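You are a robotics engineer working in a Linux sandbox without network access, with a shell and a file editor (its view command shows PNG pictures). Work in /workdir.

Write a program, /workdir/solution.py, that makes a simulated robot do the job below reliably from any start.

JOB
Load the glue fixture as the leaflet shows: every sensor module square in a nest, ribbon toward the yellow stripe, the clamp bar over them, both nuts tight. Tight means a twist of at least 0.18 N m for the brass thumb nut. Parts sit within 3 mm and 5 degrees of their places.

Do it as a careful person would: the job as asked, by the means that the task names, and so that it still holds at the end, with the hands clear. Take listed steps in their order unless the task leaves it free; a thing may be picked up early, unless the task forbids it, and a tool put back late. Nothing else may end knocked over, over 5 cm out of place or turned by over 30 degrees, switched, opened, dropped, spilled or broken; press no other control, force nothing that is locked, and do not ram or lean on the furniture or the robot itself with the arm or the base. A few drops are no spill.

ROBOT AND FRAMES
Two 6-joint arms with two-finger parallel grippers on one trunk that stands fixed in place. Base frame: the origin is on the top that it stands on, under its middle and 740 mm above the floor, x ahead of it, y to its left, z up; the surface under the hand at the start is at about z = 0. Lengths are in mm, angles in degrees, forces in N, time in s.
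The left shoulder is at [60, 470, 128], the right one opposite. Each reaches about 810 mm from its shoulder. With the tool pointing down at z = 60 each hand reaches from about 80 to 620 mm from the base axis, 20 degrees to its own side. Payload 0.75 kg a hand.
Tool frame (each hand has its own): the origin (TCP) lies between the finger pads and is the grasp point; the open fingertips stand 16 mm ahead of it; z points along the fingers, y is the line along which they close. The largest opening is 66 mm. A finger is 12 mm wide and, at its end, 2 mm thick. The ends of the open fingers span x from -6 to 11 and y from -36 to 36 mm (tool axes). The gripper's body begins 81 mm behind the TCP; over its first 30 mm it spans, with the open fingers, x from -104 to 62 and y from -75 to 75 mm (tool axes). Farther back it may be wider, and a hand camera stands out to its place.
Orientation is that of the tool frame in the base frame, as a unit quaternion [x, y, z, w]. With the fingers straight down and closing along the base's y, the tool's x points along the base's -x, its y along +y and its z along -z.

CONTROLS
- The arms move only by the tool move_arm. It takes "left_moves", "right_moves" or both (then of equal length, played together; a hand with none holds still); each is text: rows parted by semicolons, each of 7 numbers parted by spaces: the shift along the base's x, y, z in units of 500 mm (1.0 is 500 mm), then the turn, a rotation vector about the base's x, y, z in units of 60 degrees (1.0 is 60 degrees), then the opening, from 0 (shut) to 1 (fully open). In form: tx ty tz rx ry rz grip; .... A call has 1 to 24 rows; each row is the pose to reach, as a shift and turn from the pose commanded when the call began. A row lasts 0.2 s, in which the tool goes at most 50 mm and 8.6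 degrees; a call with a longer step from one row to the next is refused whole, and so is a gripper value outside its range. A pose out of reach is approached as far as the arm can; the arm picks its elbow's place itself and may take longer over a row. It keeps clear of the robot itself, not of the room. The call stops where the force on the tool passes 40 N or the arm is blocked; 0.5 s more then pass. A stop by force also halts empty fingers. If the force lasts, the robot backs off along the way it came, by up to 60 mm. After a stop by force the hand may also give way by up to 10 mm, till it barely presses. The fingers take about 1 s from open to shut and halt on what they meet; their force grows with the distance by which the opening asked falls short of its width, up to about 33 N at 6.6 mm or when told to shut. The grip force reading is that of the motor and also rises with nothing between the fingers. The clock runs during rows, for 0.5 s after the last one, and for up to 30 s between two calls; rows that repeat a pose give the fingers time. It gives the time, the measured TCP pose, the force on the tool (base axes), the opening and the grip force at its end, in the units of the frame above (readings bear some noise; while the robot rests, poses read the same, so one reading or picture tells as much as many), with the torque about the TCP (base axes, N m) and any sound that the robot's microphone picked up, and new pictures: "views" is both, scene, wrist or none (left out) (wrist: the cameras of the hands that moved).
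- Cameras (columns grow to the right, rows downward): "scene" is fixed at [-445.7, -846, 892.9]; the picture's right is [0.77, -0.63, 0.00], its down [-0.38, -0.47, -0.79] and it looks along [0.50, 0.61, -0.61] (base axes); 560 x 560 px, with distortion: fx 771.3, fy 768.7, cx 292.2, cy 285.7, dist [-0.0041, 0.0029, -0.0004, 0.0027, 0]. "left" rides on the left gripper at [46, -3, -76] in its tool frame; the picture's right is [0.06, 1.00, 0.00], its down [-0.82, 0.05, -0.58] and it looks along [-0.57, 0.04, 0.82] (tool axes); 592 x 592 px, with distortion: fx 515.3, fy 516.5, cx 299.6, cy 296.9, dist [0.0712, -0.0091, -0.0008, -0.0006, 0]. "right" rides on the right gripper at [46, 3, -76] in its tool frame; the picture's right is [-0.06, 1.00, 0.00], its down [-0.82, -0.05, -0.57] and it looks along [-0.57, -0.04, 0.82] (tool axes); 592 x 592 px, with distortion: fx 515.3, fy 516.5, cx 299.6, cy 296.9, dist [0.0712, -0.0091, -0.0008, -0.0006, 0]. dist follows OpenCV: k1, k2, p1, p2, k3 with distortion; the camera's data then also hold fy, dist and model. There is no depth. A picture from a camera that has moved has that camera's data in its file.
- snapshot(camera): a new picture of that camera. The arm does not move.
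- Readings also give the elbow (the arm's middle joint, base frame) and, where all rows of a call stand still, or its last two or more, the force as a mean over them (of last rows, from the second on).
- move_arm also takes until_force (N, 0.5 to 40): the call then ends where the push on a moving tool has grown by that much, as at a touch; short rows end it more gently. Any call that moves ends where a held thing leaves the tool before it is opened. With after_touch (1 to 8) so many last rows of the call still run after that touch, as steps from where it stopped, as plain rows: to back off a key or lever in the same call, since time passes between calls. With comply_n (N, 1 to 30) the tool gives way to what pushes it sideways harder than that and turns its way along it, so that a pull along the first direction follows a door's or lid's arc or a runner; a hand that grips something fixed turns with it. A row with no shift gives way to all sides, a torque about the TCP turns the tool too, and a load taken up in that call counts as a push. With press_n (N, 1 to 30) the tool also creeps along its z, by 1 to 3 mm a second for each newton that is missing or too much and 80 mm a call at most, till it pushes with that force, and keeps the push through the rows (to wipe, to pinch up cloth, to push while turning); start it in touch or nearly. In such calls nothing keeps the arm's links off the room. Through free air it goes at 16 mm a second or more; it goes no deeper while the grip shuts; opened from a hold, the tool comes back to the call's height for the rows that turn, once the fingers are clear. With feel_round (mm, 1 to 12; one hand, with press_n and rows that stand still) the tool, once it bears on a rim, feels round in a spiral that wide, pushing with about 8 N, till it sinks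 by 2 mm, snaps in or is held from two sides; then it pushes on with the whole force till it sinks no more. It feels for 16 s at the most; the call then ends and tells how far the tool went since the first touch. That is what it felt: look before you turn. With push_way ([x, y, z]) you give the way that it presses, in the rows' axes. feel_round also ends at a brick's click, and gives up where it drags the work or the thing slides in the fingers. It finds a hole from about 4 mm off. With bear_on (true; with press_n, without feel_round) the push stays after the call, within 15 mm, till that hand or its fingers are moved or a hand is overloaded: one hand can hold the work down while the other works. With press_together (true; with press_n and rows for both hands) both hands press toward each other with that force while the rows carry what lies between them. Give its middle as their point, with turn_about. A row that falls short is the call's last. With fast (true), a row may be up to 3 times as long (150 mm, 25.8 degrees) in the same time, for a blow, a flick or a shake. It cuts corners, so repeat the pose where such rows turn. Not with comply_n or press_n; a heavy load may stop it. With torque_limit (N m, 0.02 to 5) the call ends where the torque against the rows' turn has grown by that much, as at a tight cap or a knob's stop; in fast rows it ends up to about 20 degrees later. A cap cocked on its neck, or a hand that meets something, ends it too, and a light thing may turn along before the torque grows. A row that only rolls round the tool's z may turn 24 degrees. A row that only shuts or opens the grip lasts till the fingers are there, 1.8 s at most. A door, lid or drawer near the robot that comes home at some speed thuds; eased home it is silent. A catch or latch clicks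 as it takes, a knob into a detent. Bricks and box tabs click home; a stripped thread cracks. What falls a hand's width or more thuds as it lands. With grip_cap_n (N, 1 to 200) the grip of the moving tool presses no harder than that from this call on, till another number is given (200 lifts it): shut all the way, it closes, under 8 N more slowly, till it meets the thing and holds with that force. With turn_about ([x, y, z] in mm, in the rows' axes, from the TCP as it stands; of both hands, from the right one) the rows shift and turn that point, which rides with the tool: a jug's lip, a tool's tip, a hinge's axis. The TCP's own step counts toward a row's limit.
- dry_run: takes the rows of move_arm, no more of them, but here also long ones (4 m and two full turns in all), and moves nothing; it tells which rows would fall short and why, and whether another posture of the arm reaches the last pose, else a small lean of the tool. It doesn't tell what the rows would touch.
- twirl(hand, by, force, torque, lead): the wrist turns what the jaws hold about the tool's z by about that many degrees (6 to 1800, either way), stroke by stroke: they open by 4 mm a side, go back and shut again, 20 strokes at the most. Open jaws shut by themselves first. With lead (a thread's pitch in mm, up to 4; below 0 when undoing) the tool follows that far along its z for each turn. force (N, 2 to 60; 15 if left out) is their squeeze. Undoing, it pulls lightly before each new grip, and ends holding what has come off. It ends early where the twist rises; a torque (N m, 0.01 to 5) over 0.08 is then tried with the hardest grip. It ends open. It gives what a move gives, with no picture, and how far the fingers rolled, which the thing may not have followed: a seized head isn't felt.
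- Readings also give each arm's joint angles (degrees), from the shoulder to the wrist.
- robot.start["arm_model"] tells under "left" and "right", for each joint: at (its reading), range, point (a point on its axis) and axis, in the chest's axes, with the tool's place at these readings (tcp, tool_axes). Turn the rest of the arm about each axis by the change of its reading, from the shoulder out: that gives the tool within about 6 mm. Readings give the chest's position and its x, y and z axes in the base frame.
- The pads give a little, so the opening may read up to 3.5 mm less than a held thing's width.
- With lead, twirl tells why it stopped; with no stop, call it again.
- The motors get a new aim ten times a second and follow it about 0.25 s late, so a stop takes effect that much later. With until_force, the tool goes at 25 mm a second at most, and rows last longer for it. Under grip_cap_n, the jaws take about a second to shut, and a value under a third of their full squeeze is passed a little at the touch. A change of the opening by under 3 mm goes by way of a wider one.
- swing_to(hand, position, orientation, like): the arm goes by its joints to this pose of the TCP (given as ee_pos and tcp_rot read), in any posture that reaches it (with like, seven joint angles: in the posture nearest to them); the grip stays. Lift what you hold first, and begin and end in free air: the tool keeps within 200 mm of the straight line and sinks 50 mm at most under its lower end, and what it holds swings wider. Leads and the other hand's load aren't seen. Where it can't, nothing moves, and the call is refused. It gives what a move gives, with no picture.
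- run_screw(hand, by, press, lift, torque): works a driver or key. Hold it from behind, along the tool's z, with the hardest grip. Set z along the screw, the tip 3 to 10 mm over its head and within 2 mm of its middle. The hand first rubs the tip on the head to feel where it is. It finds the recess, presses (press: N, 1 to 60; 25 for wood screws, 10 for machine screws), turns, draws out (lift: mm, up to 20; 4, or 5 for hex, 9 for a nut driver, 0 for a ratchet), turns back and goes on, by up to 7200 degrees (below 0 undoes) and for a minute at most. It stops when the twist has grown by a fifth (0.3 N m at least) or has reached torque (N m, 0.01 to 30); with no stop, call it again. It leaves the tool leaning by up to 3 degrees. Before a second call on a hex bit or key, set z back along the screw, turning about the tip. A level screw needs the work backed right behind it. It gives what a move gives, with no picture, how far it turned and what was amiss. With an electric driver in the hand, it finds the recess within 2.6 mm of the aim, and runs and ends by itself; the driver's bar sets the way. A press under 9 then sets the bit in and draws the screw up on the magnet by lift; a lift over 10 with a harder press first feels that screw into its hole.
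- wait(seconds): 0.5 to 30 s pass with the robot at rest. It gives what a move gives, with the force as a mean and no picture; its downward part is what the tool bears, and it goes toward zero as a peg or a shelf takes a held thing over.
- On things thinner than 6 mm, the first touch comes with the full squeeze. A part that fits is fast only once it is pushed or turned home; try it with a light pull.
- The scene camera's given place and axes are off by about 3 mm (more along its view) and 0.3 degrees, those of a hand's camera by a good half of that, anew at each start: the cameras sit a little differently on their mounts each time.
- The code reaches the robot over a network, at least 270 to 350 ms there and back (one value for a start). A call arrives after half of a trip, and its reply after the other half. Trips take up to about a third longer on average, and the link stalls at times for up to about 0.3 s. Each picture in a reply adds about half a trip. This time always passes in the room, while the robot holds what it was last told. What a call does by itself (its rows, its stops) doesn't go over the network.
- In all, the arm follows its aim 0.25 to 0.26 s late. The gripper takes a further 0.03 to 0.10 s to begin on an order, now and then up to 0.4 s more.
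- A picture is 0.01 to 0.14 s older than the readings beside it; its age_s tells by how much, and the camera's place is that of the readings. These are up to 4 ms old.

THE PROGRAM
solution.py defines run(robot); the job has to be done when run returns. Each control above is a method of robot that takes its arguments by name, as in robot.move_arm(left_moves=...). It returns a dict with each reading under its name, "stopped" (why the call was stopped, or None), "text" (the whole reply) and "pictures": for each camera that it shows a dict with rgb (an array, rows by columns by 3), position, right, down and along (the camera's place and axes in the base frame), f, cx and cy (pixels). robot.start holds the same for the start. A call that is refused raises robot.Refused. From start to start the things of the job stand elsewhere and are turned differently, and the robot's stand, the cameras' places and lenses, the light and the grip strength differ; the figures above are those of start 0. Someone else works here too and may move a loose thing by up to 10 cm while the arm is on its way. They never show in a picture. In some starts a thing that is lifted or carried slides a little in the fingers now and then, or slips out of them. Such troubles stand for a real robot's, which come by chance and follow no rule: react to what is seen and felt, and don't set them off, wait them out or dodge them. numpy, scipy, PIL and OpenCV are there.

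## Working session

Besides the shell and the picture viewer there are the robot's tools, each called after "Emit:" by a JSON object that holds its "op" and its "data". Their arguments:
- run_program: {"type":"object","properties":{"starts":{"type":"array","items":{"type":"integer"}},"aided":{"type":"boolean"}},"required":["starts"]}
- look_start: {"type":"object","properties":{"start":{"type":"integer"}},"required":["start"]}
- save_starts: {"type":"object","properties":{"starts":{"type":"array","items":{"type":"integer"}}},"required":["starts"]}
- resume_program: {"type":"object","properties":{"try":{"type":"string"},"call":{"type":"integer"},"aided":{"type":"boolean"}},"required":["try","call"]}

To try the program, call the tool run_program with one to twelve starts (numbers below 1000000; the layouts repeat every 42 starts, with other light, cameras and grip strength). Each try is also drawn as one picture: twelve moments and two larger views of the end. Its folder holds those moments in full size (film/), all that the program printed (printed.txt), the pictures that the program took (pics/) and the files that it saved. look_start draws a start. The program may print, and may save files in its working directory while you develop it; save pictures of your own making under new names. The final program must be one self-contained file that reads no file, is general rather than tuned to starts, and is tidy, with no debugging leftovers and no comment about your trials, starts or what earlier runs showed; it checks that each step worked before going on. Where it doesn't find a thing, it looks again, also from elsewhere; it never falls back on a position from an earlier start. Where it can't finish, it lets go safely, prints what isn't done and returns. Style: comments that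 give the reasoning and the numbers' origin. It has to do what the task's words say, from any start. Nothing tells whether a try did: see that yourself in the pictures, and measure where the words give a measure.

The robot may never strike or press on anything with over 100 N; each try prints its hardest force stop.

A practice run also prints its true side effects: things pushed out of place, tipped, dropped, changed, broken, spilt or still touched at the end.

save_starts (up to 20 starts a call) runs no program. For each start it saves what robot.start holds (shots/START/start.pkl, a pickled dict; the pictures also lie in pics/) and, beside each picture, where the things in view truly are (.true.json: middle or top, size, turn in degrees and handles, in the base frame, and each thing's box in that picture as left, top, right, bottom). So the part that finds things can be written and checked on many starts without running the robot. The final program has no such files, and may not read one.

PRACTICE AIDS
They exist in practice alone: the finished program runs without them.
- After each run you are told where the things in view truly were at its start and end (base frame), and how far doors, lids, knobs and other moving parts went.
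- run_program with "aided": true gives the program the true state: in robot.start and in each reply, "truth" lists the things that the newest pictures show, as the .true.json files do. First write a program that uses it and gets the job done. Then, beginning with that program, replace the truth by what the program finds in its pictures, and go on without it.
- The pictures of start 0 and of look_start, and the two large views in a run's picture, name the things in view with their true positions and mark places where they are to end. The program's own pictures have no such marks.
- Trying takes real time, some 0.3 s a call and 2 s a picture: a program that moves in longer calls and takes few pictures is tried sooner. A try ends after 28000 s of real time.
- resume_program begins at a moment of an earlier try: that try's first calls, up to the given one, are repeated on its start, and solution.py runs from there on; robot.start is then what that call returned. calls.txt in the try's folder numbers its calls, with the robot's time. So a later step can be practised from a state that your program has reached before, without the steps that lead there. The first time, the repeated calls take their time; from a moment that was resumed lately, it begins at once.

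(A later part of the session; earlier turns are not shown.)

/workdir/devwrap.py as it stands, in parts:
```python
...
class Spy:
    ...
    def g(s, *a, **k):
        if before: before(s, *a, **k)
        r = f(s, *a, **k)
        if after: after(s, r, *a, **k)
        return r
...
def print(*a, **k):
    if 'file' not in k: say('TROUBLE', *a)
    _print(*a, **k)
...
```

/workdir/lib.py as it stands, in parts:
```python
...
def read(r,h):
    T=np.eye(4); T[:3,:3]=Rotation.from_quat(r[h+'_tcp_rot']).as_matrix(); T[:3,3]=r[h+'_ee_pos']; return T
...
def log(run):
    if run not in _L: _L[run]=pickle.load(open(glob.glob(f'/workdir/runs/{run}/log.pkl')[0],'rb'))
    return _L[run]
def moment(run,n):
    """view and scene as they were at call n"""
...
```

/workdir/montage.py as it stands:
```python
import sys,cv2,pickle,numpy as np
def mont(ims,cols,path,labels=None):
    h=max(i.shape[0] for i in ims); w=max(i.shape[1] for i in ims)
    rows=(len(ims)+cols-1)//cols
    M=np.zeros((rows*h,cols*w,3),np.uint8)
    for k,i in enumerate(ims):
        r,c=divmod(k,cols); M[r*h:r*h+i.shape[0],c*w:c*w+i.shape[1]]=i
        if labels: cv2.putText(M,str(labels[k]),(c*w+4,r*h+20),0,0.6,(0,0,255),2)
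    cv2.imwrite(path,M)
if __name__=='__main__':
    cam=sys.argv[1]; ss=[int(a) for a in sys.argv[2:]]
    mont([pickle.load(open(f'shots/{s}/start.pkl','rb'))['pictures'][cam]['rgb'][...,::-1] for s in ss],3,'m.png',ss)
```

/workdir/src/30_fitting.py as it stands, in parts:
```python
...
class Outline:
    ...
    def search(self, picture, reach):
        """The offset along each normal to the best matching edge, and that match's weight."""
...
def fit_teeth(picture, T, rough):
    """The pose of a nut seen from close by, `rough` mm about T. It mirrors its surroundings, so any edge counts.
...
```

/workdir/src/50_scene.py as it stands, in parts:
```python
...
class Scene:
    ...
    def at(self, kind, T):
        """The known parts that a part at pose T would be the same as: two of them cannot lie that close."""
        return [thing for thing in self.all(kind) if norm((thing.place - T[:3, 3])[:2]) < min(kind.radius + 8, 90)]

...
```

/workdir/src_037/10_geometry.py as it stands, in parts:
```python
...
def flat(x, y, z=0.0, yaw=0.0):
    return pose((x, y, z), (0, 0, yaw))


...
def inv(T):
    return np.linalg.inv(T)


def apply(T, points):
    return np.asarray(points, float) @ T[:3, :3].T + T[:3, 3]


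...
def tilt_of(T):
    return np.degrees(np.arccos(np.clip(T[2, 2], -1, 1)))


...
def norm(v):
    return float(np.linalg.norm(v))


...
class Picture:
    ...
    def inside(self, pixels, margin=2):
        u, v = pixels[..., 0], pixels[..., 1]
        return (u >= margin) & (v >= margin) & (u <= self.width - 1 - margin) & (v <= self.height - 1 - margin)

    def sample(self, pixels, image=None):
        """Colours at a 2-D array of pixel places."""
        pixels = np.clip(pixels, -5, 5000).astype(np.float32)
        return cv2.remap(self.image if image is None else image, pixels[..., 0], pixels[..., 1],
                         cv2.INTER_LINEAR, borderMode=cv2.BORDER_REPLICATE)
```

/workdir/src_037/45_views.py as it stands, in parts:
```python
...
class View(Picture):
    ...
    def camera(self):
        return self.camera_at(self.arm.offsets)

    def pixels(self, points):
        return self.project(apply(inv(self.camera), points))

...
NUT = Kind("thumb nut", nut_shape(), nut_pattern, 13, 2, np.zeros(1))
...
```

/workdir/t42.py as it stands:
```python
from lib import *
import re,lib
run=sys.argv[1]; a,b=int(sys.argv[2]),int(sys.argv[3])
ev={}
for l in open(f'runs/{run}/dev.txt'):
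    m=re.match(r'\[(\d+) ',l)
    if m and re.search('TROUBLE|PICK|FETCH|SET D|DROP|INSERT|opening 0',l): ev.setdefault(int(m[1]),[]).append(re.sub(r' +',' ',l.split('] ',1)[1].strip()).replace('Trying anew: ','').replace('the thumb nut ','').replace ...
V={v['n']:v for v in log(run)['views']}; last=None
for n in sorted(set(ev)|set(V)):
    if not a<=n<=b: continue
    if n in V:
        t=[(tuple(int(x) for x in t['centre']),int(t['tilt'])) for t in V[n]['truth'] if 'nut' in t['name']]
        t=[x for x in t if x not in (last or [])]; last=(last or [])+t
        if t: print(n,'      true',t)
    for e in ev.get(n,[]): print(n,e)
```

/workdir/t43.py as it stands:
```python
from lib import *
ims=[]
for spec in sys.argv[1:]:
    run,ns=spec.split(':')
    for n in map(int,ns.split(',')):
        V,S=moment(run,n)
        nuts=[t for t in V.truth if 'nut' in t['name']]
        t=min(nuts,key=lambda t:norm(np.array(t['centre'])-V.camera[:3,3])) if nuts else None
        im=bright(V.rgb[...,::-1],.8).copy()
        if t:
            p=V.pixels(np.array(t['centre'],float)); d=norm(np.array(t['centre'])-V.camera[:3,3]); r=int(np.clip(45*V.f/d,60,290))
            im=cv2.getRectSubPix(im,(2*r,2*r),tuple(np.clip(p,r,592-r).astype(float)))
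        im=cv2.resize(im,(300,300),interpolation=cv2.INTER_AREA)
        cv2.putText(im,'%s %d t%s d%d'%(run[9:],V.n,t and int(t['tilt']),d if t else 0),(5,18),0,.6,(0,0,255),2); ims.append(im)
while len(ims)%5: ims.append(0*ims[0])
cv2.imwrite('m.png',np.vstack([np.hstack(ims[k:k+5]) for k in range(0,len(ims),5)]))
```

Emit:
{"op": "run_program", "data": {"starts": [34,38,40,25,35,41], "aided": true}}

```text
start 34: the program ran to its end; ended at 769 s after 320 calls; force stops 0; side effects: none; picture: runs/038_start34/film.png
truly, at the start (base frame, mm): sensor module middle [409.0, 113.0, 14.0], turned 117.0 degrees; sensor module middle [89.0, 201.0, 14.0], turned -12.0 degrees; sensor module middle [227.0, 329.0, 14.0], turned -117.0 degrees; sensor module middle [262.0, -76.0, 33.0], turned -81.0 degrees; clamp bar middle [183.0, -303.0, 4.0], turned -70.0 degrees; brass thumb nut middle [381.0, 38.0, 8.0], turned -158.0 degrees; brass thumb nut middle [413.0, -24.0, 8.0], turned -11.0 degrees; leaflet middle [574.0, -68.0, 133.0], turned -93.0 degrees; blue carrier tray middle [287.0, 283.0, 4.0], turned -94.0 degrees
truly, at the end (base frame, mm): sensor module middle [490.0, 171.0, 14.0], turned 38.0 degrees; sensor module middle [89.0, 201.0, 14.0], turned -12.0 degrees; sensor module middle [227.0, 329.0, 14.0], turned -117.0 degrees; sensor module middle [262.0, -76.0, 33.0], turned -81.0 degrees; clamp bar middle [183.0, -303.0, 4.0], turned -70.0 degrees; brass thumb nut middle [260.0, 68.0, 49.0], turned 25.0 degrees; brass thumb nut middle [260.0, -168.0, 49.0], turned 178.0 degrees; blue carrier tray middle [287.0, 283.0, 4.0], turned -94.0 degrees
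Trying anew: dropped on purpose
Trying anew: the thumb nut lies otherwise than it seemed
Trying anew: dropped on purpose
Trying anew: the thumb nut lies otherwise than it seemed
Trying anew: dropped on purpose
Trying anew: dropped on purpose
Trying anew: the thumb nut is not where it was
Trying anew: the thumb nut lies otherwise than it seemed

start 38: the program ran to its end; ended at 888 s after 326 calls; force stops 0; side effects: none; picture: runs/038_start38/film.png
truly, at the start (base frame, mm): sensor module middle [343.0, 222.0, 14.0], turned -69.0 degrees; sensor module middle [354.0, -37.0, 14.0], turned -166.0 degrees; sensor module middle [175.0, 203.0, 14.0], turned -37.0 degrees; sensor module middle [262.0, 24.0, 33.0], turned -81.0 degrees; clamp bar middle [333.0, -339.0, 4.0], turned 93.0 degrees; brass thumb nut middle [119.0, -126.0, 8.0], turned -164.0 degrees; brass thumb nut middle [63.0, -175.0, 8.0], turned 129.0 degrees; leaflet middle [579.0, 59.0, 133.0], turned -101.0 degrees; blue carrier tray middle [260.0, 335.0, 4.0], turned -90.0 degrees
truly, at the end (base frame, mm): sensor module middle [343.0, 222.0, 14.0], turned -69.0 degrees; sensor module middle [354.0, -37.0, 14.0], turned -166.0 degrees; sensor module middle [175.0, 203.0, 14.0], turned -37.0 degrees; sensor module middle [262.0, 24.0, 33.0], turned -81.0 degrees; clamp bar middle [333.0, -339.0, 4.0], turned 93.0 degrees; brass thumb nut middle [447.0, -27.0, 8.0], turned -70.0 degrees; brass thumb nut middle [63.0, -175.0, 8.0], turned 129.0 degrees; blue carrier tray middle [260.0, 335.0, 4.0], turned -90.0 degrees
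Trying anew: dropped on purpose
Trying anew: the thumb nut lies otherwise than it seemed
Trying anew: the thumb nut lies otherwise than it seemed
Trying anew: the thumb nut is not where it was
Trying anew: dropped on purpose
Trying anew: dropped on purpose
Trying anew: the thumb nut lies otherwise than it seemed
Trying anew: dropped on purpose
Trying anew: no hand can get at the thumb nut
Trying anew: no hand can get at the thumb nut
Trying anew: no hand can get at the thumb nut
Trying anew: no hand can get at the thumb nut
Trying anew: no hand can get at the thumb nut
Trying anew: no hand can get at the thumb nut
Trying anew: no hand can get at the thumb nut
Trying anew: no hand can get at the thumb nut
Trying anew: no hand can get at the thumb nut
Trying anew: no hand can get at the thumb nut
Trying anew: no hand can get at the thumb nut
Trying anew: no hand can get at the thumb nut
Trying anew: no hand can get at the thumb nut
Not in place: thumb nut

start 40: the program ran to its end; ended at 718 s after 208 calls; force stops 0; side effects: none; picture: runs/038_start40/film.png
truly, at the start (base frame, mm): sensor module middle [400.0, 37.0, 14.0], turned 152.0 degrees; sensor module middle [369.0, 316.0, 14.0], turned -139.0 degrees; sensor module middle [141.0, 269.0, 14.0], turned -29.0 degrees; sensor module middle [262.0, 24.0, 33.0], turned -81.0 degrees; clamp bar middle [305.0, -305.0, 4.0], turned -155.0 degrees; brass thumb nut middle [192.0, -122.0, 8.0], turned 35.0 degrees; brass thumb nut middle [391.0, -61.0, 8.0], turned 26.0 degrees; leaflet middle [574.0, 114.0, 133.0], turned -78.0 degrees; blue carrier tray middle [260.0, 335.0, 4.0], turned -90.0 degrees
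truly, at the end (base frame, mm): sensor module middle [400.0, 37.0, 14.0], turned 152.0 degrees; sensor module middle [369.0, 316.0, 14.0], turned -139.0 degrees; sensor module middle [141.0, 269.0, 14.0], turned -29.0 degrees; sensor module middle [262.0, 24.0, 33.0], turned -81.0 degrees; clamp bar middle [305.0, -305.0, 4.0], turned -155.0 degrees; brass thumb nut middle [192.0, -122.0, 8.0], turned 35.0 degrees; brass thumb nut middle [295.0, -18.0, 20.0], turned 56.0 degrees; blue carrier tray middle [260.0, 335.0, 4.0], turned -90.0 degrees
Trying anew: dropped on purpose
Trying anew: the thumb nut is not where it was
Trying anew: the thumb nut lies otherwise than it seemed
Trying anew: there is no room to grip the thumb nut that way
Trying anew: the thumb nut is not where it was
Trying anew: the thumb nut lies otherwise than it seemed
Trying anew: the thumb nut is not where it was
Trying anew: the thumb nut lies otherwise than it seemed
Trying anew: the thumb nut is not where it was
Trying anew: the thumb nut lies otherwise than it seemed
Trying anew: there is no room to grip the thumb nut that way
Trying anew: no hand can get at the thumb nut
Trying anew: the thumb nut is not where it was
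Trying anew: the thumb nut is not where it was
Trying anew: the thumb nut is not where it was
Trying anew: the thumb nut is not where it was
Trying anew: the thumb nut is not where it was
Trying anew: the thumb nut is not where it was
Trying anew: the thumb nut is not where it was
Trying anew: there is no room to grip the thumb nut that way
Trying anew: the thumb nut is not where it was
Not in place: thumb nut

start 25: the program ran to its end; ended at 596 s after 302 calls; force stops 0; side effects: none; picture: runs/038_start25/film.png
truly, at the start (base frame, mm): sensor module middle [366.0, 347.0, 14.0], turned -150.0 degrees; sensor module middle [319.0, 130.0, 14.0], turned -14.0 degrees; sensor module middle [321.0, 1.0, 14.0], turned 46.0 degrees; sensor module middle [212.0, -126.0, 33.0], turned -81.0 degrees; clamp bar middle [323.0, -257.0, 4.0], turned -87.0 degrees; brass thumb nut middle [448.0, -449.0, 8.0], turned -76.0 degrees; brass thumb nut middle [23.0, -287.0, 8.0], turned 14.0 degrees; blue carrier tray middle [210.0, 185.0, 4.0], turned -90.0 degrees; leaflet middle [498.0, -170.0, 133.0], turned -82.0 degrees
truly, at the end (base frame, mm): sensor module middle [366.0, 347.0, 14.0], turned -150.0 degrees; sensor module middle [319.0, 130.0, 14.0], turned -14.0 degrees; sensor module middle [212.0, -126.0, 33.0], turned -81.0 degrees; clamp bar middle [323.0, -257.0, 4.0], turned -87.0 degrees; brass thumb nut middle [210.0, 18.0, 49.0], turned -75.0 degrees; leaflet middle [498.0, -170.0, 133.0], turned -82.0 degrees; blue carrier tray middle [210.0, 185.0, 4.0], turned -90.0 degrees
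Trying anew: there is no room to grip the thumb nut that way
Trying anew: dropped on purpose
Trying anew: dropped on purpose
Trying anew: dropped on purpose
Trying anew: the thumb nut lies otherwise than it seemed
Trying anew: dropped on purpose

start 35: the program ran to its end; ended at 630 s after 257 calls; force stops 0; side effects: none; picture: runs/038_start35/film.png
truly, at the start (base frame, mm): sensor module middle [140.0, 265.0, 14.0], turned 42.0 degrees; sensor module middle [381.0, 41.0, 14.0], turned 154.0 degrees; sensor module middle [83.0, 304.0, 14.0], turned 148.0 degrees; sensor module middle [262.0, 24.0, 33.0], turned -81.0 degrees; clamp bar middle [372.0, -294.0, 4.0], turned -90.0 degrees; brass thumb nut middle [301.0, -194.0, 8.0], turned 54.0 degrees; brass thumb nut middle [88.0, -49.0, 8.0], turned 135.0 degrees; blue carrier tray middle [260.0, 335.0, 4.0], turned -90.0 degrees; leaflet middle [575.0, 40.0, 133.0], turned -79.0 degrees
truly, at the end (base frame, mm): sensor module middle [140.0, 265.0, 14.0], turned 42.0 degrees; sensor module middle [381.0, 41.0, 14.0], turned 154.0 degrees; sensor module middle [83.0, 304.0, 14.0], turned 148.0 degrees; sensor module middle [262.0, 24.0, 33.0], turned -81.0 degrees; clamp bar middle [372.0, -294.0, 4.0], turned -90.0 degrees; brass thumb nut middle [260.0, -68.0, 49.0], turned -102.0 degrees; brass thumb nut middle [260.0, 168.0, 49.0], turned 179.0 degrees; blue carrier tray middle [260.0, 335.0, 4.0], turned -90.0 degrees
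Trying anew: dropped on purpose
Trying anew: dropped on purpose
Trying anew: the right arm was stopped (stopped in row 7 (right hand): the held thing left the tool; the commanded pose is now the measured one)
Trying anew: the thumb nut lies otherwise than it seemed
Trying anew: there is no room to grip the thumb nut that way
Trying anew: dropped on purpose
Trying anew: dropped on purpose
Trying anew: the thumb nut is not where it was

start 41: the program ran to its end; ended at 1544 s after 490 calls; force stops 0; side effects: gf nut on the floor; picture: runs/038_start41/film.png
truly, at the start (base frame, mm): sensor module middle [361.0, 104.0, 14.0], turned 53.0 degrees; sensor module middle [433.0, 261.0, 14.0], turned 29.0 degrees; sensor module middle [34.0, 241.0, 14.0], turned 26.0 degrees; sensor module middle [260.0, 25.0, 33.0], turned -83.0 degrees; clamp bar middle [382.0, -299.0, 4.0], turned 59.0 degrees; brass thumb nut middle [418.0, 23.0, 8.0], turned -102.0 degrees; brass thumb nut middle [185.0, -30.0, 8.0], turned 69.0 degrees; leaflet middle [576.0, 88.0, 133.0], turned -91.0 degrees; blue carrier tray middle [260.0, 335.0, 4.0], turned -90.0 degrees
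truly, at the end (base frame, mm): sensor module middle [361.0, 104.0, 14.0], turned 53.0 degrees; sensor module middle [433.0, 261.0, 14.0], turned 29.0 degrees; sensor module middle [34.0, 241.0, 14.0], turned 26.0 degrees; sensor module middle [260.0, 25.0, 33.0], turned -83.0 degrees; clamp bar middle [382.0, -299.0, 4.0], turned 59.0 degrees; brass thumb nut middle [291.0, -22.0, 22.0], turned -143.0 degrees; blue carrier tray middle [260.0, 335.0, 4.0], turned -90.0 degrees
Trying anew: dropped on purpose
Trying anew: the thumb nut is not where it was
Trying anew: the thumb nut is not where it was
Trying anew: the thumb nut is not where it was
Trying anew: dropped on purpose
Trying anew: there is no room to grip the thumb nut that way
Trying anew: there is no room to grip the thumb nut that way
Trying anew: the thumb nut lies otherwise than it seemed
Trying anew: there is no room to grip the thumb nut that way
Trying anew: the right arm was stopped (stopped in row 2 (right hand): the held thing left the tool; the commanded pose is now the measured one)
Trying anew: the thumb nut is not where it was
Trying anew: a thumb nut is nowhere to be seen
Trying anew: a thumb nut is nowhere to be seen
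Not in place: thumb nut
```

```bash
cd /workdir; python t42.py 038_start40 45 210; python t42.py 038_start38 255 290;
```

```text
47 opening 0 -> 24.7
49       true [((192, -122, 8), 0), ((392, -60, 18), 0)]
49 SET DOWN [120. -0. 0. 0. 0. 119.7]
52 DROP at [-34.7 -48.4 68. ]
52 TROUBLE dropped on purpose
56       true [((295, -18, 20), 0)]
59 PICK right [303. -19.4 9.9 -0.4 2. 0. ] lean 12 width 25.5
62 TROUBLE is not where it was
67 PICK right [303.3 -12.2 10.6 36.8 43.3 -89.7] lean -12 width 25.5
71 TROUBLE lies otherwise than it seemed
75 PICK right [ 300.9 -20.4 10.9 1.6 7.9 -101. ] lean 12 width 25.5
78 TROUBLE there is no room to grip that way
81 FETCH [ 301.7 -22. 9.5 0.4 0.6 -101.2]
84 TROUBLE is not where it was
89 PICK right [302.5 -13.4 10.6 35.5 40.8 -90.7] lean 0 width 25.5
93 TROUBLE lies otherwise than it seemed
97 PICK right [ 300.7 -21.2 11.2 2.9 6.2 -100.4] lean 12 width 25.5
100 TROUBLE is not where it was
105 PICK right [302.5 -13.8 10.2 36.1 38.2 -91.9] lean 12 width 25.5
108 TROUBLE lies otherwise than it seemed
111 PICK left [ 301. -22.9 12. 0. 0. -100.5] lean 0 width 25.5
114 TROUBLE is not where it was
121 PICK right [301.2 -12.6 10.6 35.2 37.5 -92.1] lean 0 width 25.5
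125 TROUBLE lies otherwise than it seemed
129 PICK left [ 299.3 -20. 11.1 2.6 6. -100.3] lean 12 width 25.5
132 TROUBLE there is no room to grip that way
135 FETCH [ 299.2 -19.2 9.3 5.4 3.3 -100.5]
138 TROUBLE no hand can get at the thumb nut
141 FETCH [299.1 -17.8 7.6 -0.5 13.5 -99.6]
143 TROUBLE is not where it was
149 FETCH [300. -19.2 9.9 4.6 -2.1 0. ]
152 TROUBLE is not where it was
157 PICK right [299.8 -11.5 12.5 35.5 45.9 -88.3] lean -12 width 25.5
161 TROUBLE is not where it was
167 PICK right [300.3 -11.2 10.8 34.8 44.4 -88.8] lean -12 width 25.5
171 TROUBLE is not where it was
175 FETCH [ 309.3 58. 15.7 138.1 0.1 -115.3]
177 TROUBLE is not where it was
181 FETCH [300.2 -21.8 10.9 -5. -1.8 0. ]
184 TROUBLE is not where it was
189 PICK right [300.2 -11.1 11.9 37.1 45.9 -88.3] lean -12 width 25.5
193 TROUBLE is not where it was
199 FETCH [300.4 -18.3 9.1 6.3 -1. 0. ]
201 TROUBLE there is no room to grip that way
203 PICK left [303. -18.5 13.9 -5.8 10.7 0. ] lean 0 width 25.5
206 TROUBLE is not where it was
208 TROUBLE Not in place: thumb nut
256       true [((447, -27, 8), 0), ((63, -175, 8), 0)]
256 FETCH [452.6 -28.4 -1.4 0. 0. 0. ]
260 TROUBLE no hand can get at the thumb nut
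264 FETCH [452.8 -28.6 -1.3 0. 0. 0. ]
268 TROUBLE no hand can get at the thumb nut
272 FETCH [453. -28.2 -1.3 0. 0. 0. ]
276 TROUBLE no hand can get at the thumb nut
280 FETCH [452.9 -28.3 -1.4 0. 0. 0. ]
284 TROUBLE no hand can get at the thumb nut
288 FETCH [453.1 -28.1 -1.5 0. 0. 0. ]
```

```bash
cd /workdir && python t42.py 038_start41 45 260; python t42.py 038_start38 45 180
```

```text
49 opening 0 -> 24.4
51       true [((417, 25, 18), 0), ((185, -30, 8), 0)]
51 SET DOWN [120. -30. -0. -0. -0. -90.6]
54 DROP at [-58.8 -79.7 68.5]
54 TROUBLE dropped on purpose
59       true [((291, -22, 22), 37)]
62 FETCH [284.3 -24.9 21.7 -13.5 80.3 14.6]
66 TROUBLE is not where it was
72 FETCH [291.6 -20.8 9.6 8. 6.2 -0.1]
74 TROUBLE is not where it was
109 FETCH [282.3 -27.3 25.4 -16. 91.6 15.3]
111 TROUBLE is not where it was
174 PICK left [185.4 -29.9 0.6 -0.5 2.3 -0. ] lean 0 width 25.5
183 opening 0 -> 24.9
185       true [((184, -31, 17), 0)]
185 INSERT [ 0. 118. 36. 0. 0. -60.] q [76. 38.4 70.6 -0.2 71.2 76.3]
188 DROP at [-3.1 98.9 71.4]
188 TROUBLE dropped on purpose
192       true [((213, 34, 20), 180)]
248 FETCH [213.7 33.4 6.6 -5.3 1.5 -0. ]
251 TROUBLE there is no room to grip that way
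254 PICK left [216.4 34.5 9. 3.6 -7.8 0.3] lean 0 width 25.5
257 TROUBLE there is no room to grip that way
260 FETCH [215.4 34.5 7.9 0. 0. 0.4]
46       true [((119, -126, 18), 0), ((63, -175, 8), 0)]
46 SET DOWN [120. -0. 0. 0. 0. 29.8]
49 DROP at [-142.8 -74.5 66.4]
49 TROUBLE dropped on purpose
54       true [((120, -122, 8), 0)]
56 PICK right [ 123. -121.7 -0.9 -0.3 -0. -0. ] lean 0 width 25.5
59 TROUBLE lies otherwise than it seemed
62 PICK left [ 130.8 -124.5 -8.6 -28.8 8.2 110.9] lean 0 width 25.5
64 TROUBLE lies otherwise than it seemed
66 FETCH [ 131.8 -126.1 -0.7 -54. -1. 109.4]
76 opening 0 -> 24.6
76 SET DOWN [ 130. -120. 0. 0. 0. -0.2]
80       true [((127, -120, 66), 32)]
82       true [((127, -121, 19), 32)]
88       true [((133, -117, 8), 0)]
88 TROUBLE is not where it was
94 PICK right [ 136.8 -115.9 -3.6 0.2 -0.3 -0. ] lean 0 width 25.5
104 opening 0 -> 24.3
106       true [((133, -116, 19), 0)]
106 SET DOWN [120. 0. 0. 0. 0. -60.2]
109 DROP at [-142.7 -70.3 67.5]
109 TROUBLE dropped on purpose
114       true [((127, -68, 8), 0)]
116 PICK left [130.9 -68.1 -0.6 -0.1 -0.1 0. ] lean 0 width 25.5
130 opening 0 -> 24.5
132       true [((127, -68, 18), 0)]
132 INSERT [ -0. 118. 36. 0. 0. -120.] q [ 82.5 44.3 59.7 -0. 76.5 142.3]
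135 DROP at [-30.4 5.3 69.2]
135 TROUBLE dropped on purpose
139       true [((163, -6, 8), 180)]
141 PICK left [166.7 -5.7 -3.8 0.3 0.1 0. ] lean 0 width 25.5
145 TROUBLE lies otherwise than it seemed
148 FETCH [ 166.8 -5.4 15.4 -179.6 0. -1.9]
158 opening 0 -> 24.6
158 SET DOWN [162.3 4.9 15.5 -28.2 106.7 -63.3]
162       true [((169, -1, 74), 100)]
164       true [((165, 1, 28), 101)]
171       true [((162, -1, 13), 90)]
172 FETCH [158.5 4. 13.8 -26.1 96.3 -68.2]
```

```bash
cd /workdir && python t43.py 038_start40:56,61,62,70,71,77,78,83,84,92 038_start41:59,65,66,74,111,192,250,251,256,257 && python t42.py 038_start38 180 256
```

```text
184 opening 0 -> 24.0
184 SET DOWN [167.5 -4.3 3.6 -26. 15. -0.2]
187       true [((165, -3, 64), 30), ((63, -175, 8), 0)]
189       true [((166, -4, 28), 29)]
197       true [((161, -4, 8), 0)]
198 PICK left [166.4 -2.4 -1.3 -0.3 -8.6 -3.5] lean 0 width 25.5
213 opening 0 -> 24.2
215       true [((161, -5, 19), 0)]
215 INSERT [ 0. 118. 36. 0. -0. -120.] q [77.3 32.4 80.9 0.5 67. 73.9]
218 DROP at [ 4.2 121.9 71.4]
218 TROUBLE dropped on purpose
222       true [((447, -27, 8), 0)]
224 FETCH [451.8 -28. -0.4 -0.5 -0.3 0. ]
228 TROUBLE no hand can get at the thumb nut
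232 FETCH [452.9 -28.5 -1.2 0. 0. 0. ]
236 TROUBLE no hand can get at the thumb nut
240 FETCH [453.2 -28.4 -1.5 0. 0. 0. ]
244 TROUBLE no hand can get at the thumb nut
248 FETCH [452.9 -28.7 -1.4 0. 0. 0. ]
252 TROUBLE no hand can get at the thumb nut
256 FETCH [452.6 -28.4 -1.4 0. 0. 0. ]
```

View /workdir/m.png

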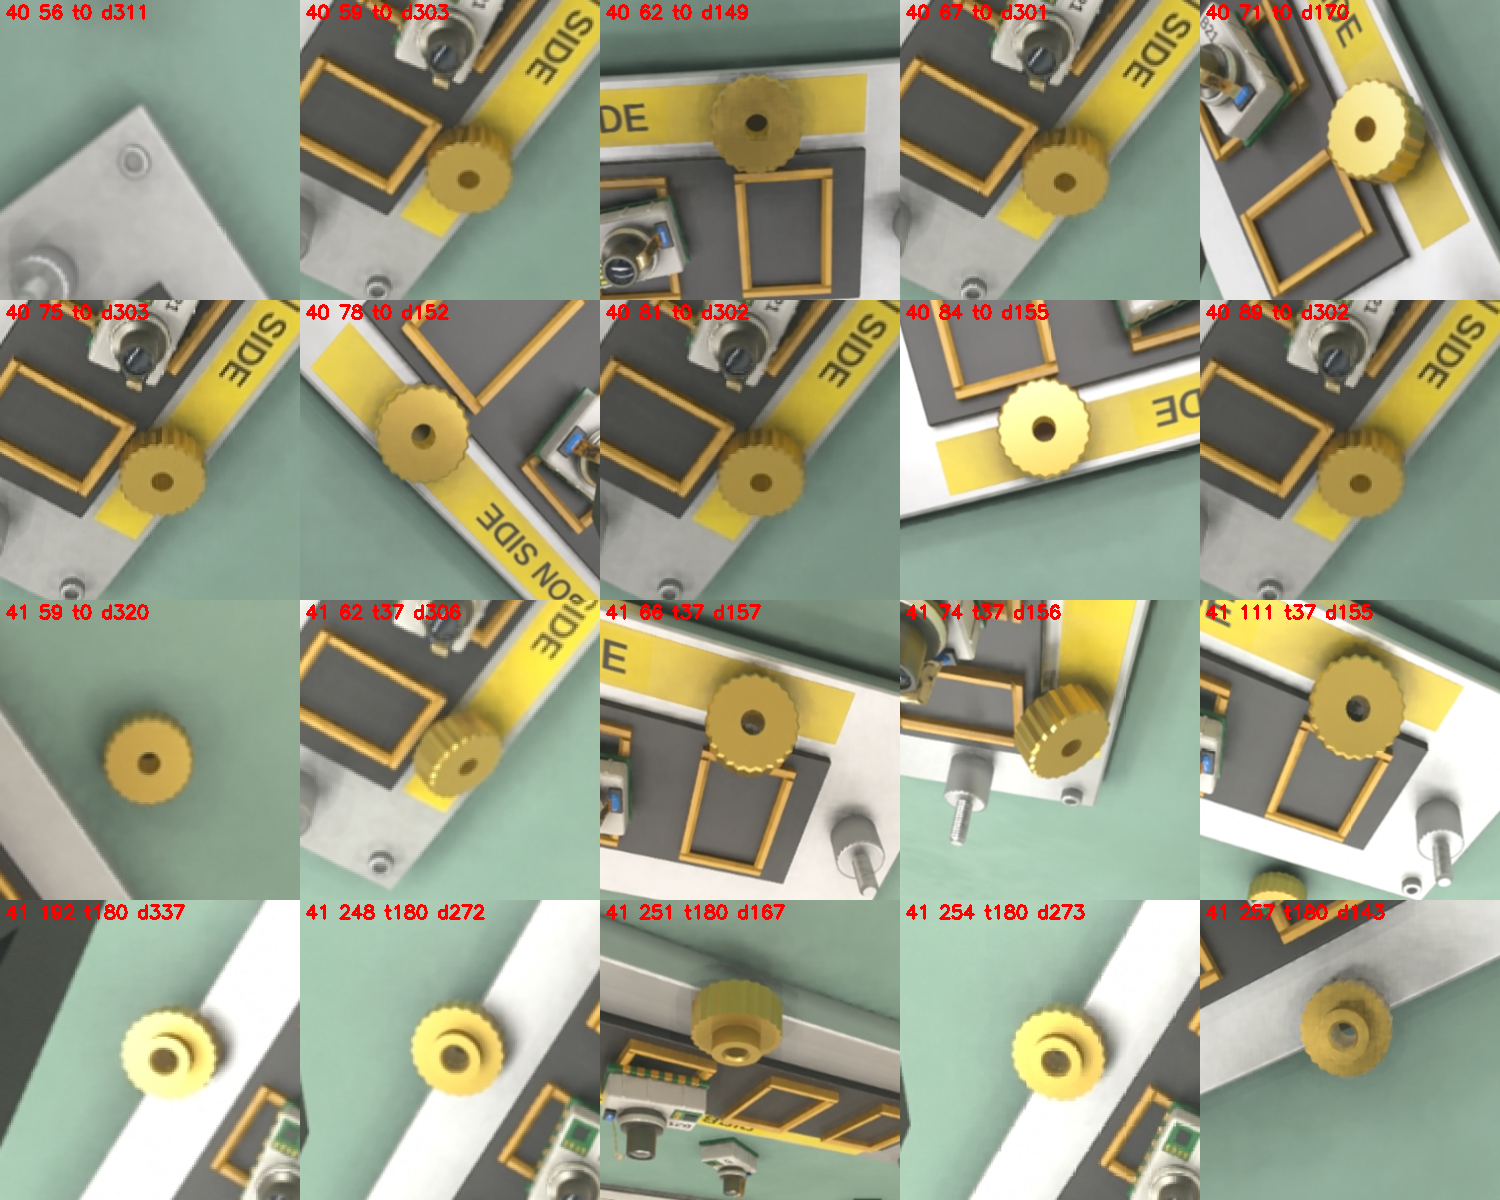

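```bash
cd /workdir && for d in runs/02[2-9]* runs/03*; do [ -f $d/dev.txt ] && python - $d <<'EOF'
import sys,re
L=open(sys.argv[1]+'/dev.txt').read().split('\n')
pick=None
for i,l in enumerate(L):
    if ' PICK ' in l or 'FETCH' in l: pick=l; inj=False
    if 'opening 0 ->' in l: tg=l.split(']')[0]
    if ('move_arm stopped' in l and 'left the tool' in l) and pick:
        s=next((x for x in L[i:i+12] if 'SEARCH' in x),'')
        print(sys.argv[1][5:],re.sub(' +',' ',pick.split('] ',1)[1])[:50],'| grip',tg,'slip',l.split(']')[0],re.search(r'row \d+',l)[0],re.sub(' +',' ',s.split('SEARCH')[-1])[:40])
EOF
done
```

```text
022_start10 PICK right clamp bar [ 313.6 -403.1 4.5 -0.2 -0.2  | grip [206 492s slip [210 500s row 10  [array([ 332.3, -181.3, 65.6])]
022_start11 PICK right thumb nut [ 251.9 -288.1 -0.3 -0.8 0.2  | grip [272 678s slip [296 730s row 10  [array([233.3, 23.4, 42.8])]
022_start11 PICK left thumb nut [168.9 37.4 0.1 0. 0. -0.7] le | grip [554 1245s slip [558 1252s row 1  [array([165.8, 36. , 65.2])]
022_start16 PICK right thumb nut [ 294. -269.3 -1.9 -0.7 -0.1  | grip [259 644s slip [288 710s row 10  [array([183.3, 19. , 43.1])]
022_start17 PICK right thumb nut [411.1 -7.1 -4. 0.2 0.2 -0. ] | grip [220 545s slip [224 552s row 1  [array([403.5, -10.2, 69.8])]
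022_start17 PICK left thumb nut [148.9 3.7 0.4 0. 0. -60.8] le | grip [266 666s slip [299 734s row 11  [array([271.8, 180.6, 42.8])]
022_start3 PICK left thumb nut [118.2 -92.5 1.3 -0.4 0.2 0. ] | grip [296 630s slip [340 728s row 1  [array([228. , 235.5, 44.7])]
022_start7 PICK left thumb nut [ 118.4 0.9 -0.1 -0. -0. -149. | grip [667 1468s slip [673 1479s row 4  [array([266.3, 169.7, 70. ])]
022_start7 PICK left thumb nut [171.7 160.3 0.2 0. 0. 0.6] le | grip [757 1677s slip [798 1784s row 2  [array([248.7, 186. , 35.5])]
033_start18 PICK right thumb nut [ 273. -307. 0.5 0. 0. 98. ]  | grip [133 308s slip [136 313s row 5 
034_start20 PICK right clamp bar [ 356.7 -366.9 2. -0.5 0.2 43 | grip [220 461s slip [224 468s row 6  [array([ 355.3, -283.5, 65. ])]
034_start24 PICK right clamp bar [ 200.4 -347.1 -1.5 -1.1 -0.4 | grip [331 610s slip [340 634s row 17  [array([146.5, -40.8, 54.6])]
035_start33 PICK right clamp bar [ 423.4 -405.6 -0.5 -0.6 -0.5 | grip [187 418s slip [190 424s row 7  [array([ 424.1, -403.1, 100.8])]
037_start39 PICK left thumb nut [134.3 -16.5 -0.5 -0.3 -0.1 0. | grip [125 340s slip [129 347s row 1  [array([132. , -13.9, 66.7])]
037_start39 PICK left thumb nut [127.6 -34.4 3.2 -51.6 -18.1 1 | grip [167 461s slip [171 467s row 1  [array([120.2, -35.3, 65.9])]
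038_start35 FETCH thumb nut [264.3 82.6 32.3 77.1 61.9 -79.1] | grip [89 244s slip [92 253s row 7  [array([165.2, 87. , 70. ])]
038_start41 FETCH thumb nut [160.1 46.5 12.8 44.6 77.7 0.3] | grip [314 977s slip [316 981s row 2  [array([170.7, 41.5, 67.2])]
```

```bash
cd /workdir && cat > t47.py <<'EOF'
from lib import *
from multiprocessing import Pool
import os
def items(run):
    return [(run,v['n'],t) for v in log(run)['views'] if not v['load'] for t in v['truth'] if 'nut' in t['name'] and t['centre'][2]<30]
def one(it):
    run,n,t=it
    V,S=moment(run,n)
    if S.fixture is None: return
    c=np.array(t['centre'],float)
    d=norm(c-V.camera[:3,3]); p=V.pixels(c)
    if not 135<d<230 or not V.inside(p,40) or V.sample(p[None,None],V.clear)[0,0]<.5: return
    over=t['tilt']>170
    if not(over or t['tilt']<5): return
    T=flat(c[0],c[1],c[2]-7.5-5*over)
    same=S.at(NUT,T)
    if same: T[:2,3]=apply(same[0].T,(0,0,10))[:2]
    G=inv(V.camera)@T
    el=np.degrees(np.arcsin((V.camera[2,3]-c[2])/d))
    if el<27: return
    t0=time.time(); g=fit_teeth(V,G,7.5); g=fit_teeth(V,g.T,3.5); X=V.camera@g.T
    return '%s %3d over%d z%2d d%3d el%2d share %.2f boss %d'%(run,n,over,c[2],d,el,g.share,g.shows_boss)+' %s tilt %.1f %.1fs'%((apply(X,(0,0,10))-(*c[:2],T[2,3]+10)).round(1),tilt_of(X),time.time()-t0)
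if __name__=='__main__':
    its=[i for r in sorted(os.listdir('runs')) if r.startswith('038') or r in('037_start34','035_start25','035_start26','035_start31') for i in items(r)]
    with Pool(2) as P: R=[r for r in P.map(one,its,chunksize=20) if r]
    print(len(R)); print('\n'.join(R[::1 if len(R)<90 else 2]))
EOF
time python t47.py
```

```text
103
035_start25 293 over0 z 8 d156 el73 share 0.91 boss 0 [0.4 2.4 0.7] tilt 1.5 0.9s
035_start26 248 over0 z 8 d157 el72 share 0.87 boss 0 [-5.   1.7  0.7] tilt 1.7 0.9s
035_start31 260 over0 z 8 d155 el73 share 0.84 boss 0 [-1.5  2.7  0.7] tilt 1.4 0.8s
035_start31 452 over0 z 8 d155 el73 share 0.92 boss 0 [-0.8  1.8  1.8] tilt 1.6 0.8s
037_start34  67 over0 z20 d153 el69 share 0.79 boss 0 [-3.7  4.4 -0.2] tilt 0.9 0.9s
037_start34 116 over0 z 8 d161 el73 share 0.91 boss 0 [-2.3  2.2  0.1] tilt 1.3 0.9s
037_start34 174 over1 z 8 d154 el74 share 0.95 boss 1 [-0.8  4.   4.7] tilt 3.9 0.9s
037_start34 190 over1 z 8 d154 el72 share 0.98 boss 1 [-2.4  5.1  3.9] tilt 1.1 0.9s
037_start34 235 over1 z 8 d161 el72 share 0.61 boss 1 [-5.5  3.2  3.8] tilt 2.1 0.9s
037_start34 257 over1 z 8 d158 el72 share 0.72 boss 1 [-5.6  0.9  4. ] tilt 1.5 0.9s
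037_start34 276 over1 z 8 d174 el34 share 0.54 boss 1 [-2.2  6.9  1.2] tilt 1.1 1.0s
037_start34 297 over1 z 8 d158 el73 share 0.84 boss 1 [-4.8  0.5  4.1] tilt 1.0 0.9s
037_start34 316 over1 z 8 d156 el73 share 0.72 boss 1 [-4.   3.1  4.6] tilt 1.3 1.0s
037_start34 337 over1 z 8 d178 el32 share 0.43 boss 1 [-3.4 -4.5  3.1] tilt 1.5 1.0s
038_start25 107 over0 z 8 d154 el74 share 0.97 boss 0 [ 1.2  0.9 -0.3] tilt 1.6 0.9s
038_start25 157 over0 z 8 d158 el73 share 1.00 boss 0 [ 1.1  1.6 -1. ] tilt 1.7 0.9s
038_start25 237 over0 z 8 d156 el75 share 1.16 boss 0 [ 4.1  1.6 -0.5] tilt 1.0 0.9s
038_start34  37 over0 z 8 d157 el62 share 0.97 boss 0 [-3.8  2.9 -0.3] tilt 1.5 1.0s
038_start34  95 over1 z 8 d177 el59 share 0.56 boss 1 [-6.6  5.4  1.2] tilt 2.3 0.9s
038_start34 170 over0 z 8 d153 el74 share 0.99 boss 0 [ 0.8  7.5 -2.8] tilt 1.1 0.8s
038_start35  37 over0 z 8 d162 el69 share 0.77 boss 0 [-7.9 -0.2 -0.6] tilt 1.9 0.9s
038_start35 137 over0 z 8 d162 el69 share 1.08 boss 0 [-11.7  -4.5  -1.3] tilt 1.2 0.9s
038_start35 162 over0 z 8 d169 el36 share 0.99 boss 0 [-13.2  -7.6   0.2] tilt 0.8 0.9s
038_start35 223 over0 z 8 d159 el73 share 1.41 boss 0 [-4.6 -2.5 -3.4] tilt 0.9 0.9s
038_start38  59 over0 z 8 d157 el73 share 0.89 boss 0 [ 3.2  0.8 -0.8] tilt 1.6 0.9s
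038_start38  69 over0 z 8 d160 el53 share 1.24 boss 0 [ 4.   2.8 -0.8] tilt 1.5 1.0s
038_start38  97 over0 z 8 d157 el72 share 0.93 boss 0 [ 2.1 -0.2 -2. ] tilt 1.2 0.8s
038_start38 143 over1 z 8 d154 el74 share 0.74 boss 1 [2.6 0.8 3.9] tilt 2.3 0.8s
038_start38 202 over0 z 8 d157 el66 share 1.16 boss 0 [5.  0.4 0.6] tilt 1.3 0.9s
038_start38 236 over0 z 8 d161 el86 share 1.17 boss 0 [ 6.2 -1.4  0.8] tilt 0.6 0.7s
038_start38 252 over0 z 8 d159 el85 share 1.14 boss 0 [ 5.7 -1.5  1.3] tilt 1.5 0.7s
038_start38 268 over0 z 8 d163 el86 share 1.15 boss 0 [ 5.9 -1.2  1.3] tilt 0.6 0.7s
038_start38 284 over0 z 8 d160 el85 share 1.13 boss 0 [ 6.  -1.2  1.1] tilt 0.8 0.7s
038_start38 300 over0 z 8 d163 el86 share 1.17 boss 0 [ 5.6 -1.4  1.3] tilt 1.1 0.7s
038_start38 316 over0 z 8 d161 el86 share 1.12 boss 0 [ 5.6 -1.4  1.2] tilt 0.6 0.7s
038_start40  38 over0 z 8 d160 el73 share 1.02 boss 0 [ 7.  -2.7 -2.4] tilt 1.7 0.8s
038_start40  71 over0 z 8 d224 el42 share 1.31 boss 1 [ 6.1 -2.9 -2.6] tilt 0.5 0.8s
038_start40  78 over0 z20 d152 el79 share 0.84 boss 0 [ 7.3 -4.4 -0.3] tilt 2.1 0.7s
038_start40  93 over0 z 8 d206 el46 share 1.49 boss 0 [ 6.5 -2.3 -1. ] tilt 0.7 0.9s
038_start40 100 over0 z20 d152 el76 share 0.58 boss 0 [ 7.9 -3.7  1.1] tilt 0.5 0.8s
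038_start40 114 over0 z20 d154 el69 share 0.93 boss 0 [ 5.9 -4.3 -2.1] tilt 3.3 0.9s
038_start40 132 over0 z20 d152 el78 share 0.62 boss 0 [ 3.5 -3.4 -0.6] tilt 0.0 0.7s
038_start40 143 over0 z20 d176 el27 share 0.95 boss 1 [ 5.5 -2.  -1. ] tilt 0.6 0.8s
038_start40 161 over0 z 8 d228 el41 share 1.23 boss 1 [ 2.1 -2.1 -2.6] tilt 0.8 0.8s
038_start40 171 over0 z 8 d227 el41 share 1.24 boss 1 [ 2.5 -2.5 -1.8] tilt 0.5 0.8s
038_start40 177 over0 z20 d186 el52 share 0.81 boss 0 [ 4.1 -1.4  0.6] tilt 0.9 0.9s
038_start40 193 over0 z 8 d225 el41 share 1.28 boss 1 [ 3.2 -1.3 -1.3] tilt 0.8 0.9s
038_start40 201 over0 z20 d173 el30 share 1.02 boss 1 [ 6.2 -2.2 -0.8] tilt 0.3 0.8s
038_start41  38 over0 z 8 d156 el62 share 1.12 boss 0 [ 1.4  1.3 -0.7] tilt 1.1 0.9s
038_start41 251 over1 z20 d167 el29 share 0.40 boss 1 [-2.  -5.2  0.8] tilt 3.2 0.9s
038_start41 263 over1 z20 d163 el36 share 0.45 boss 1 [1.5 0.4 1.5] tilt 4.5 0.9s
038_start41 277 over1 z20 d161 el31 share 0.45 boss 1 [ 0.2 -1.   1.3] tilt 6.3 0.8s
real	1m9.887s
user	2m2.595s
sys	0m14.881s
```

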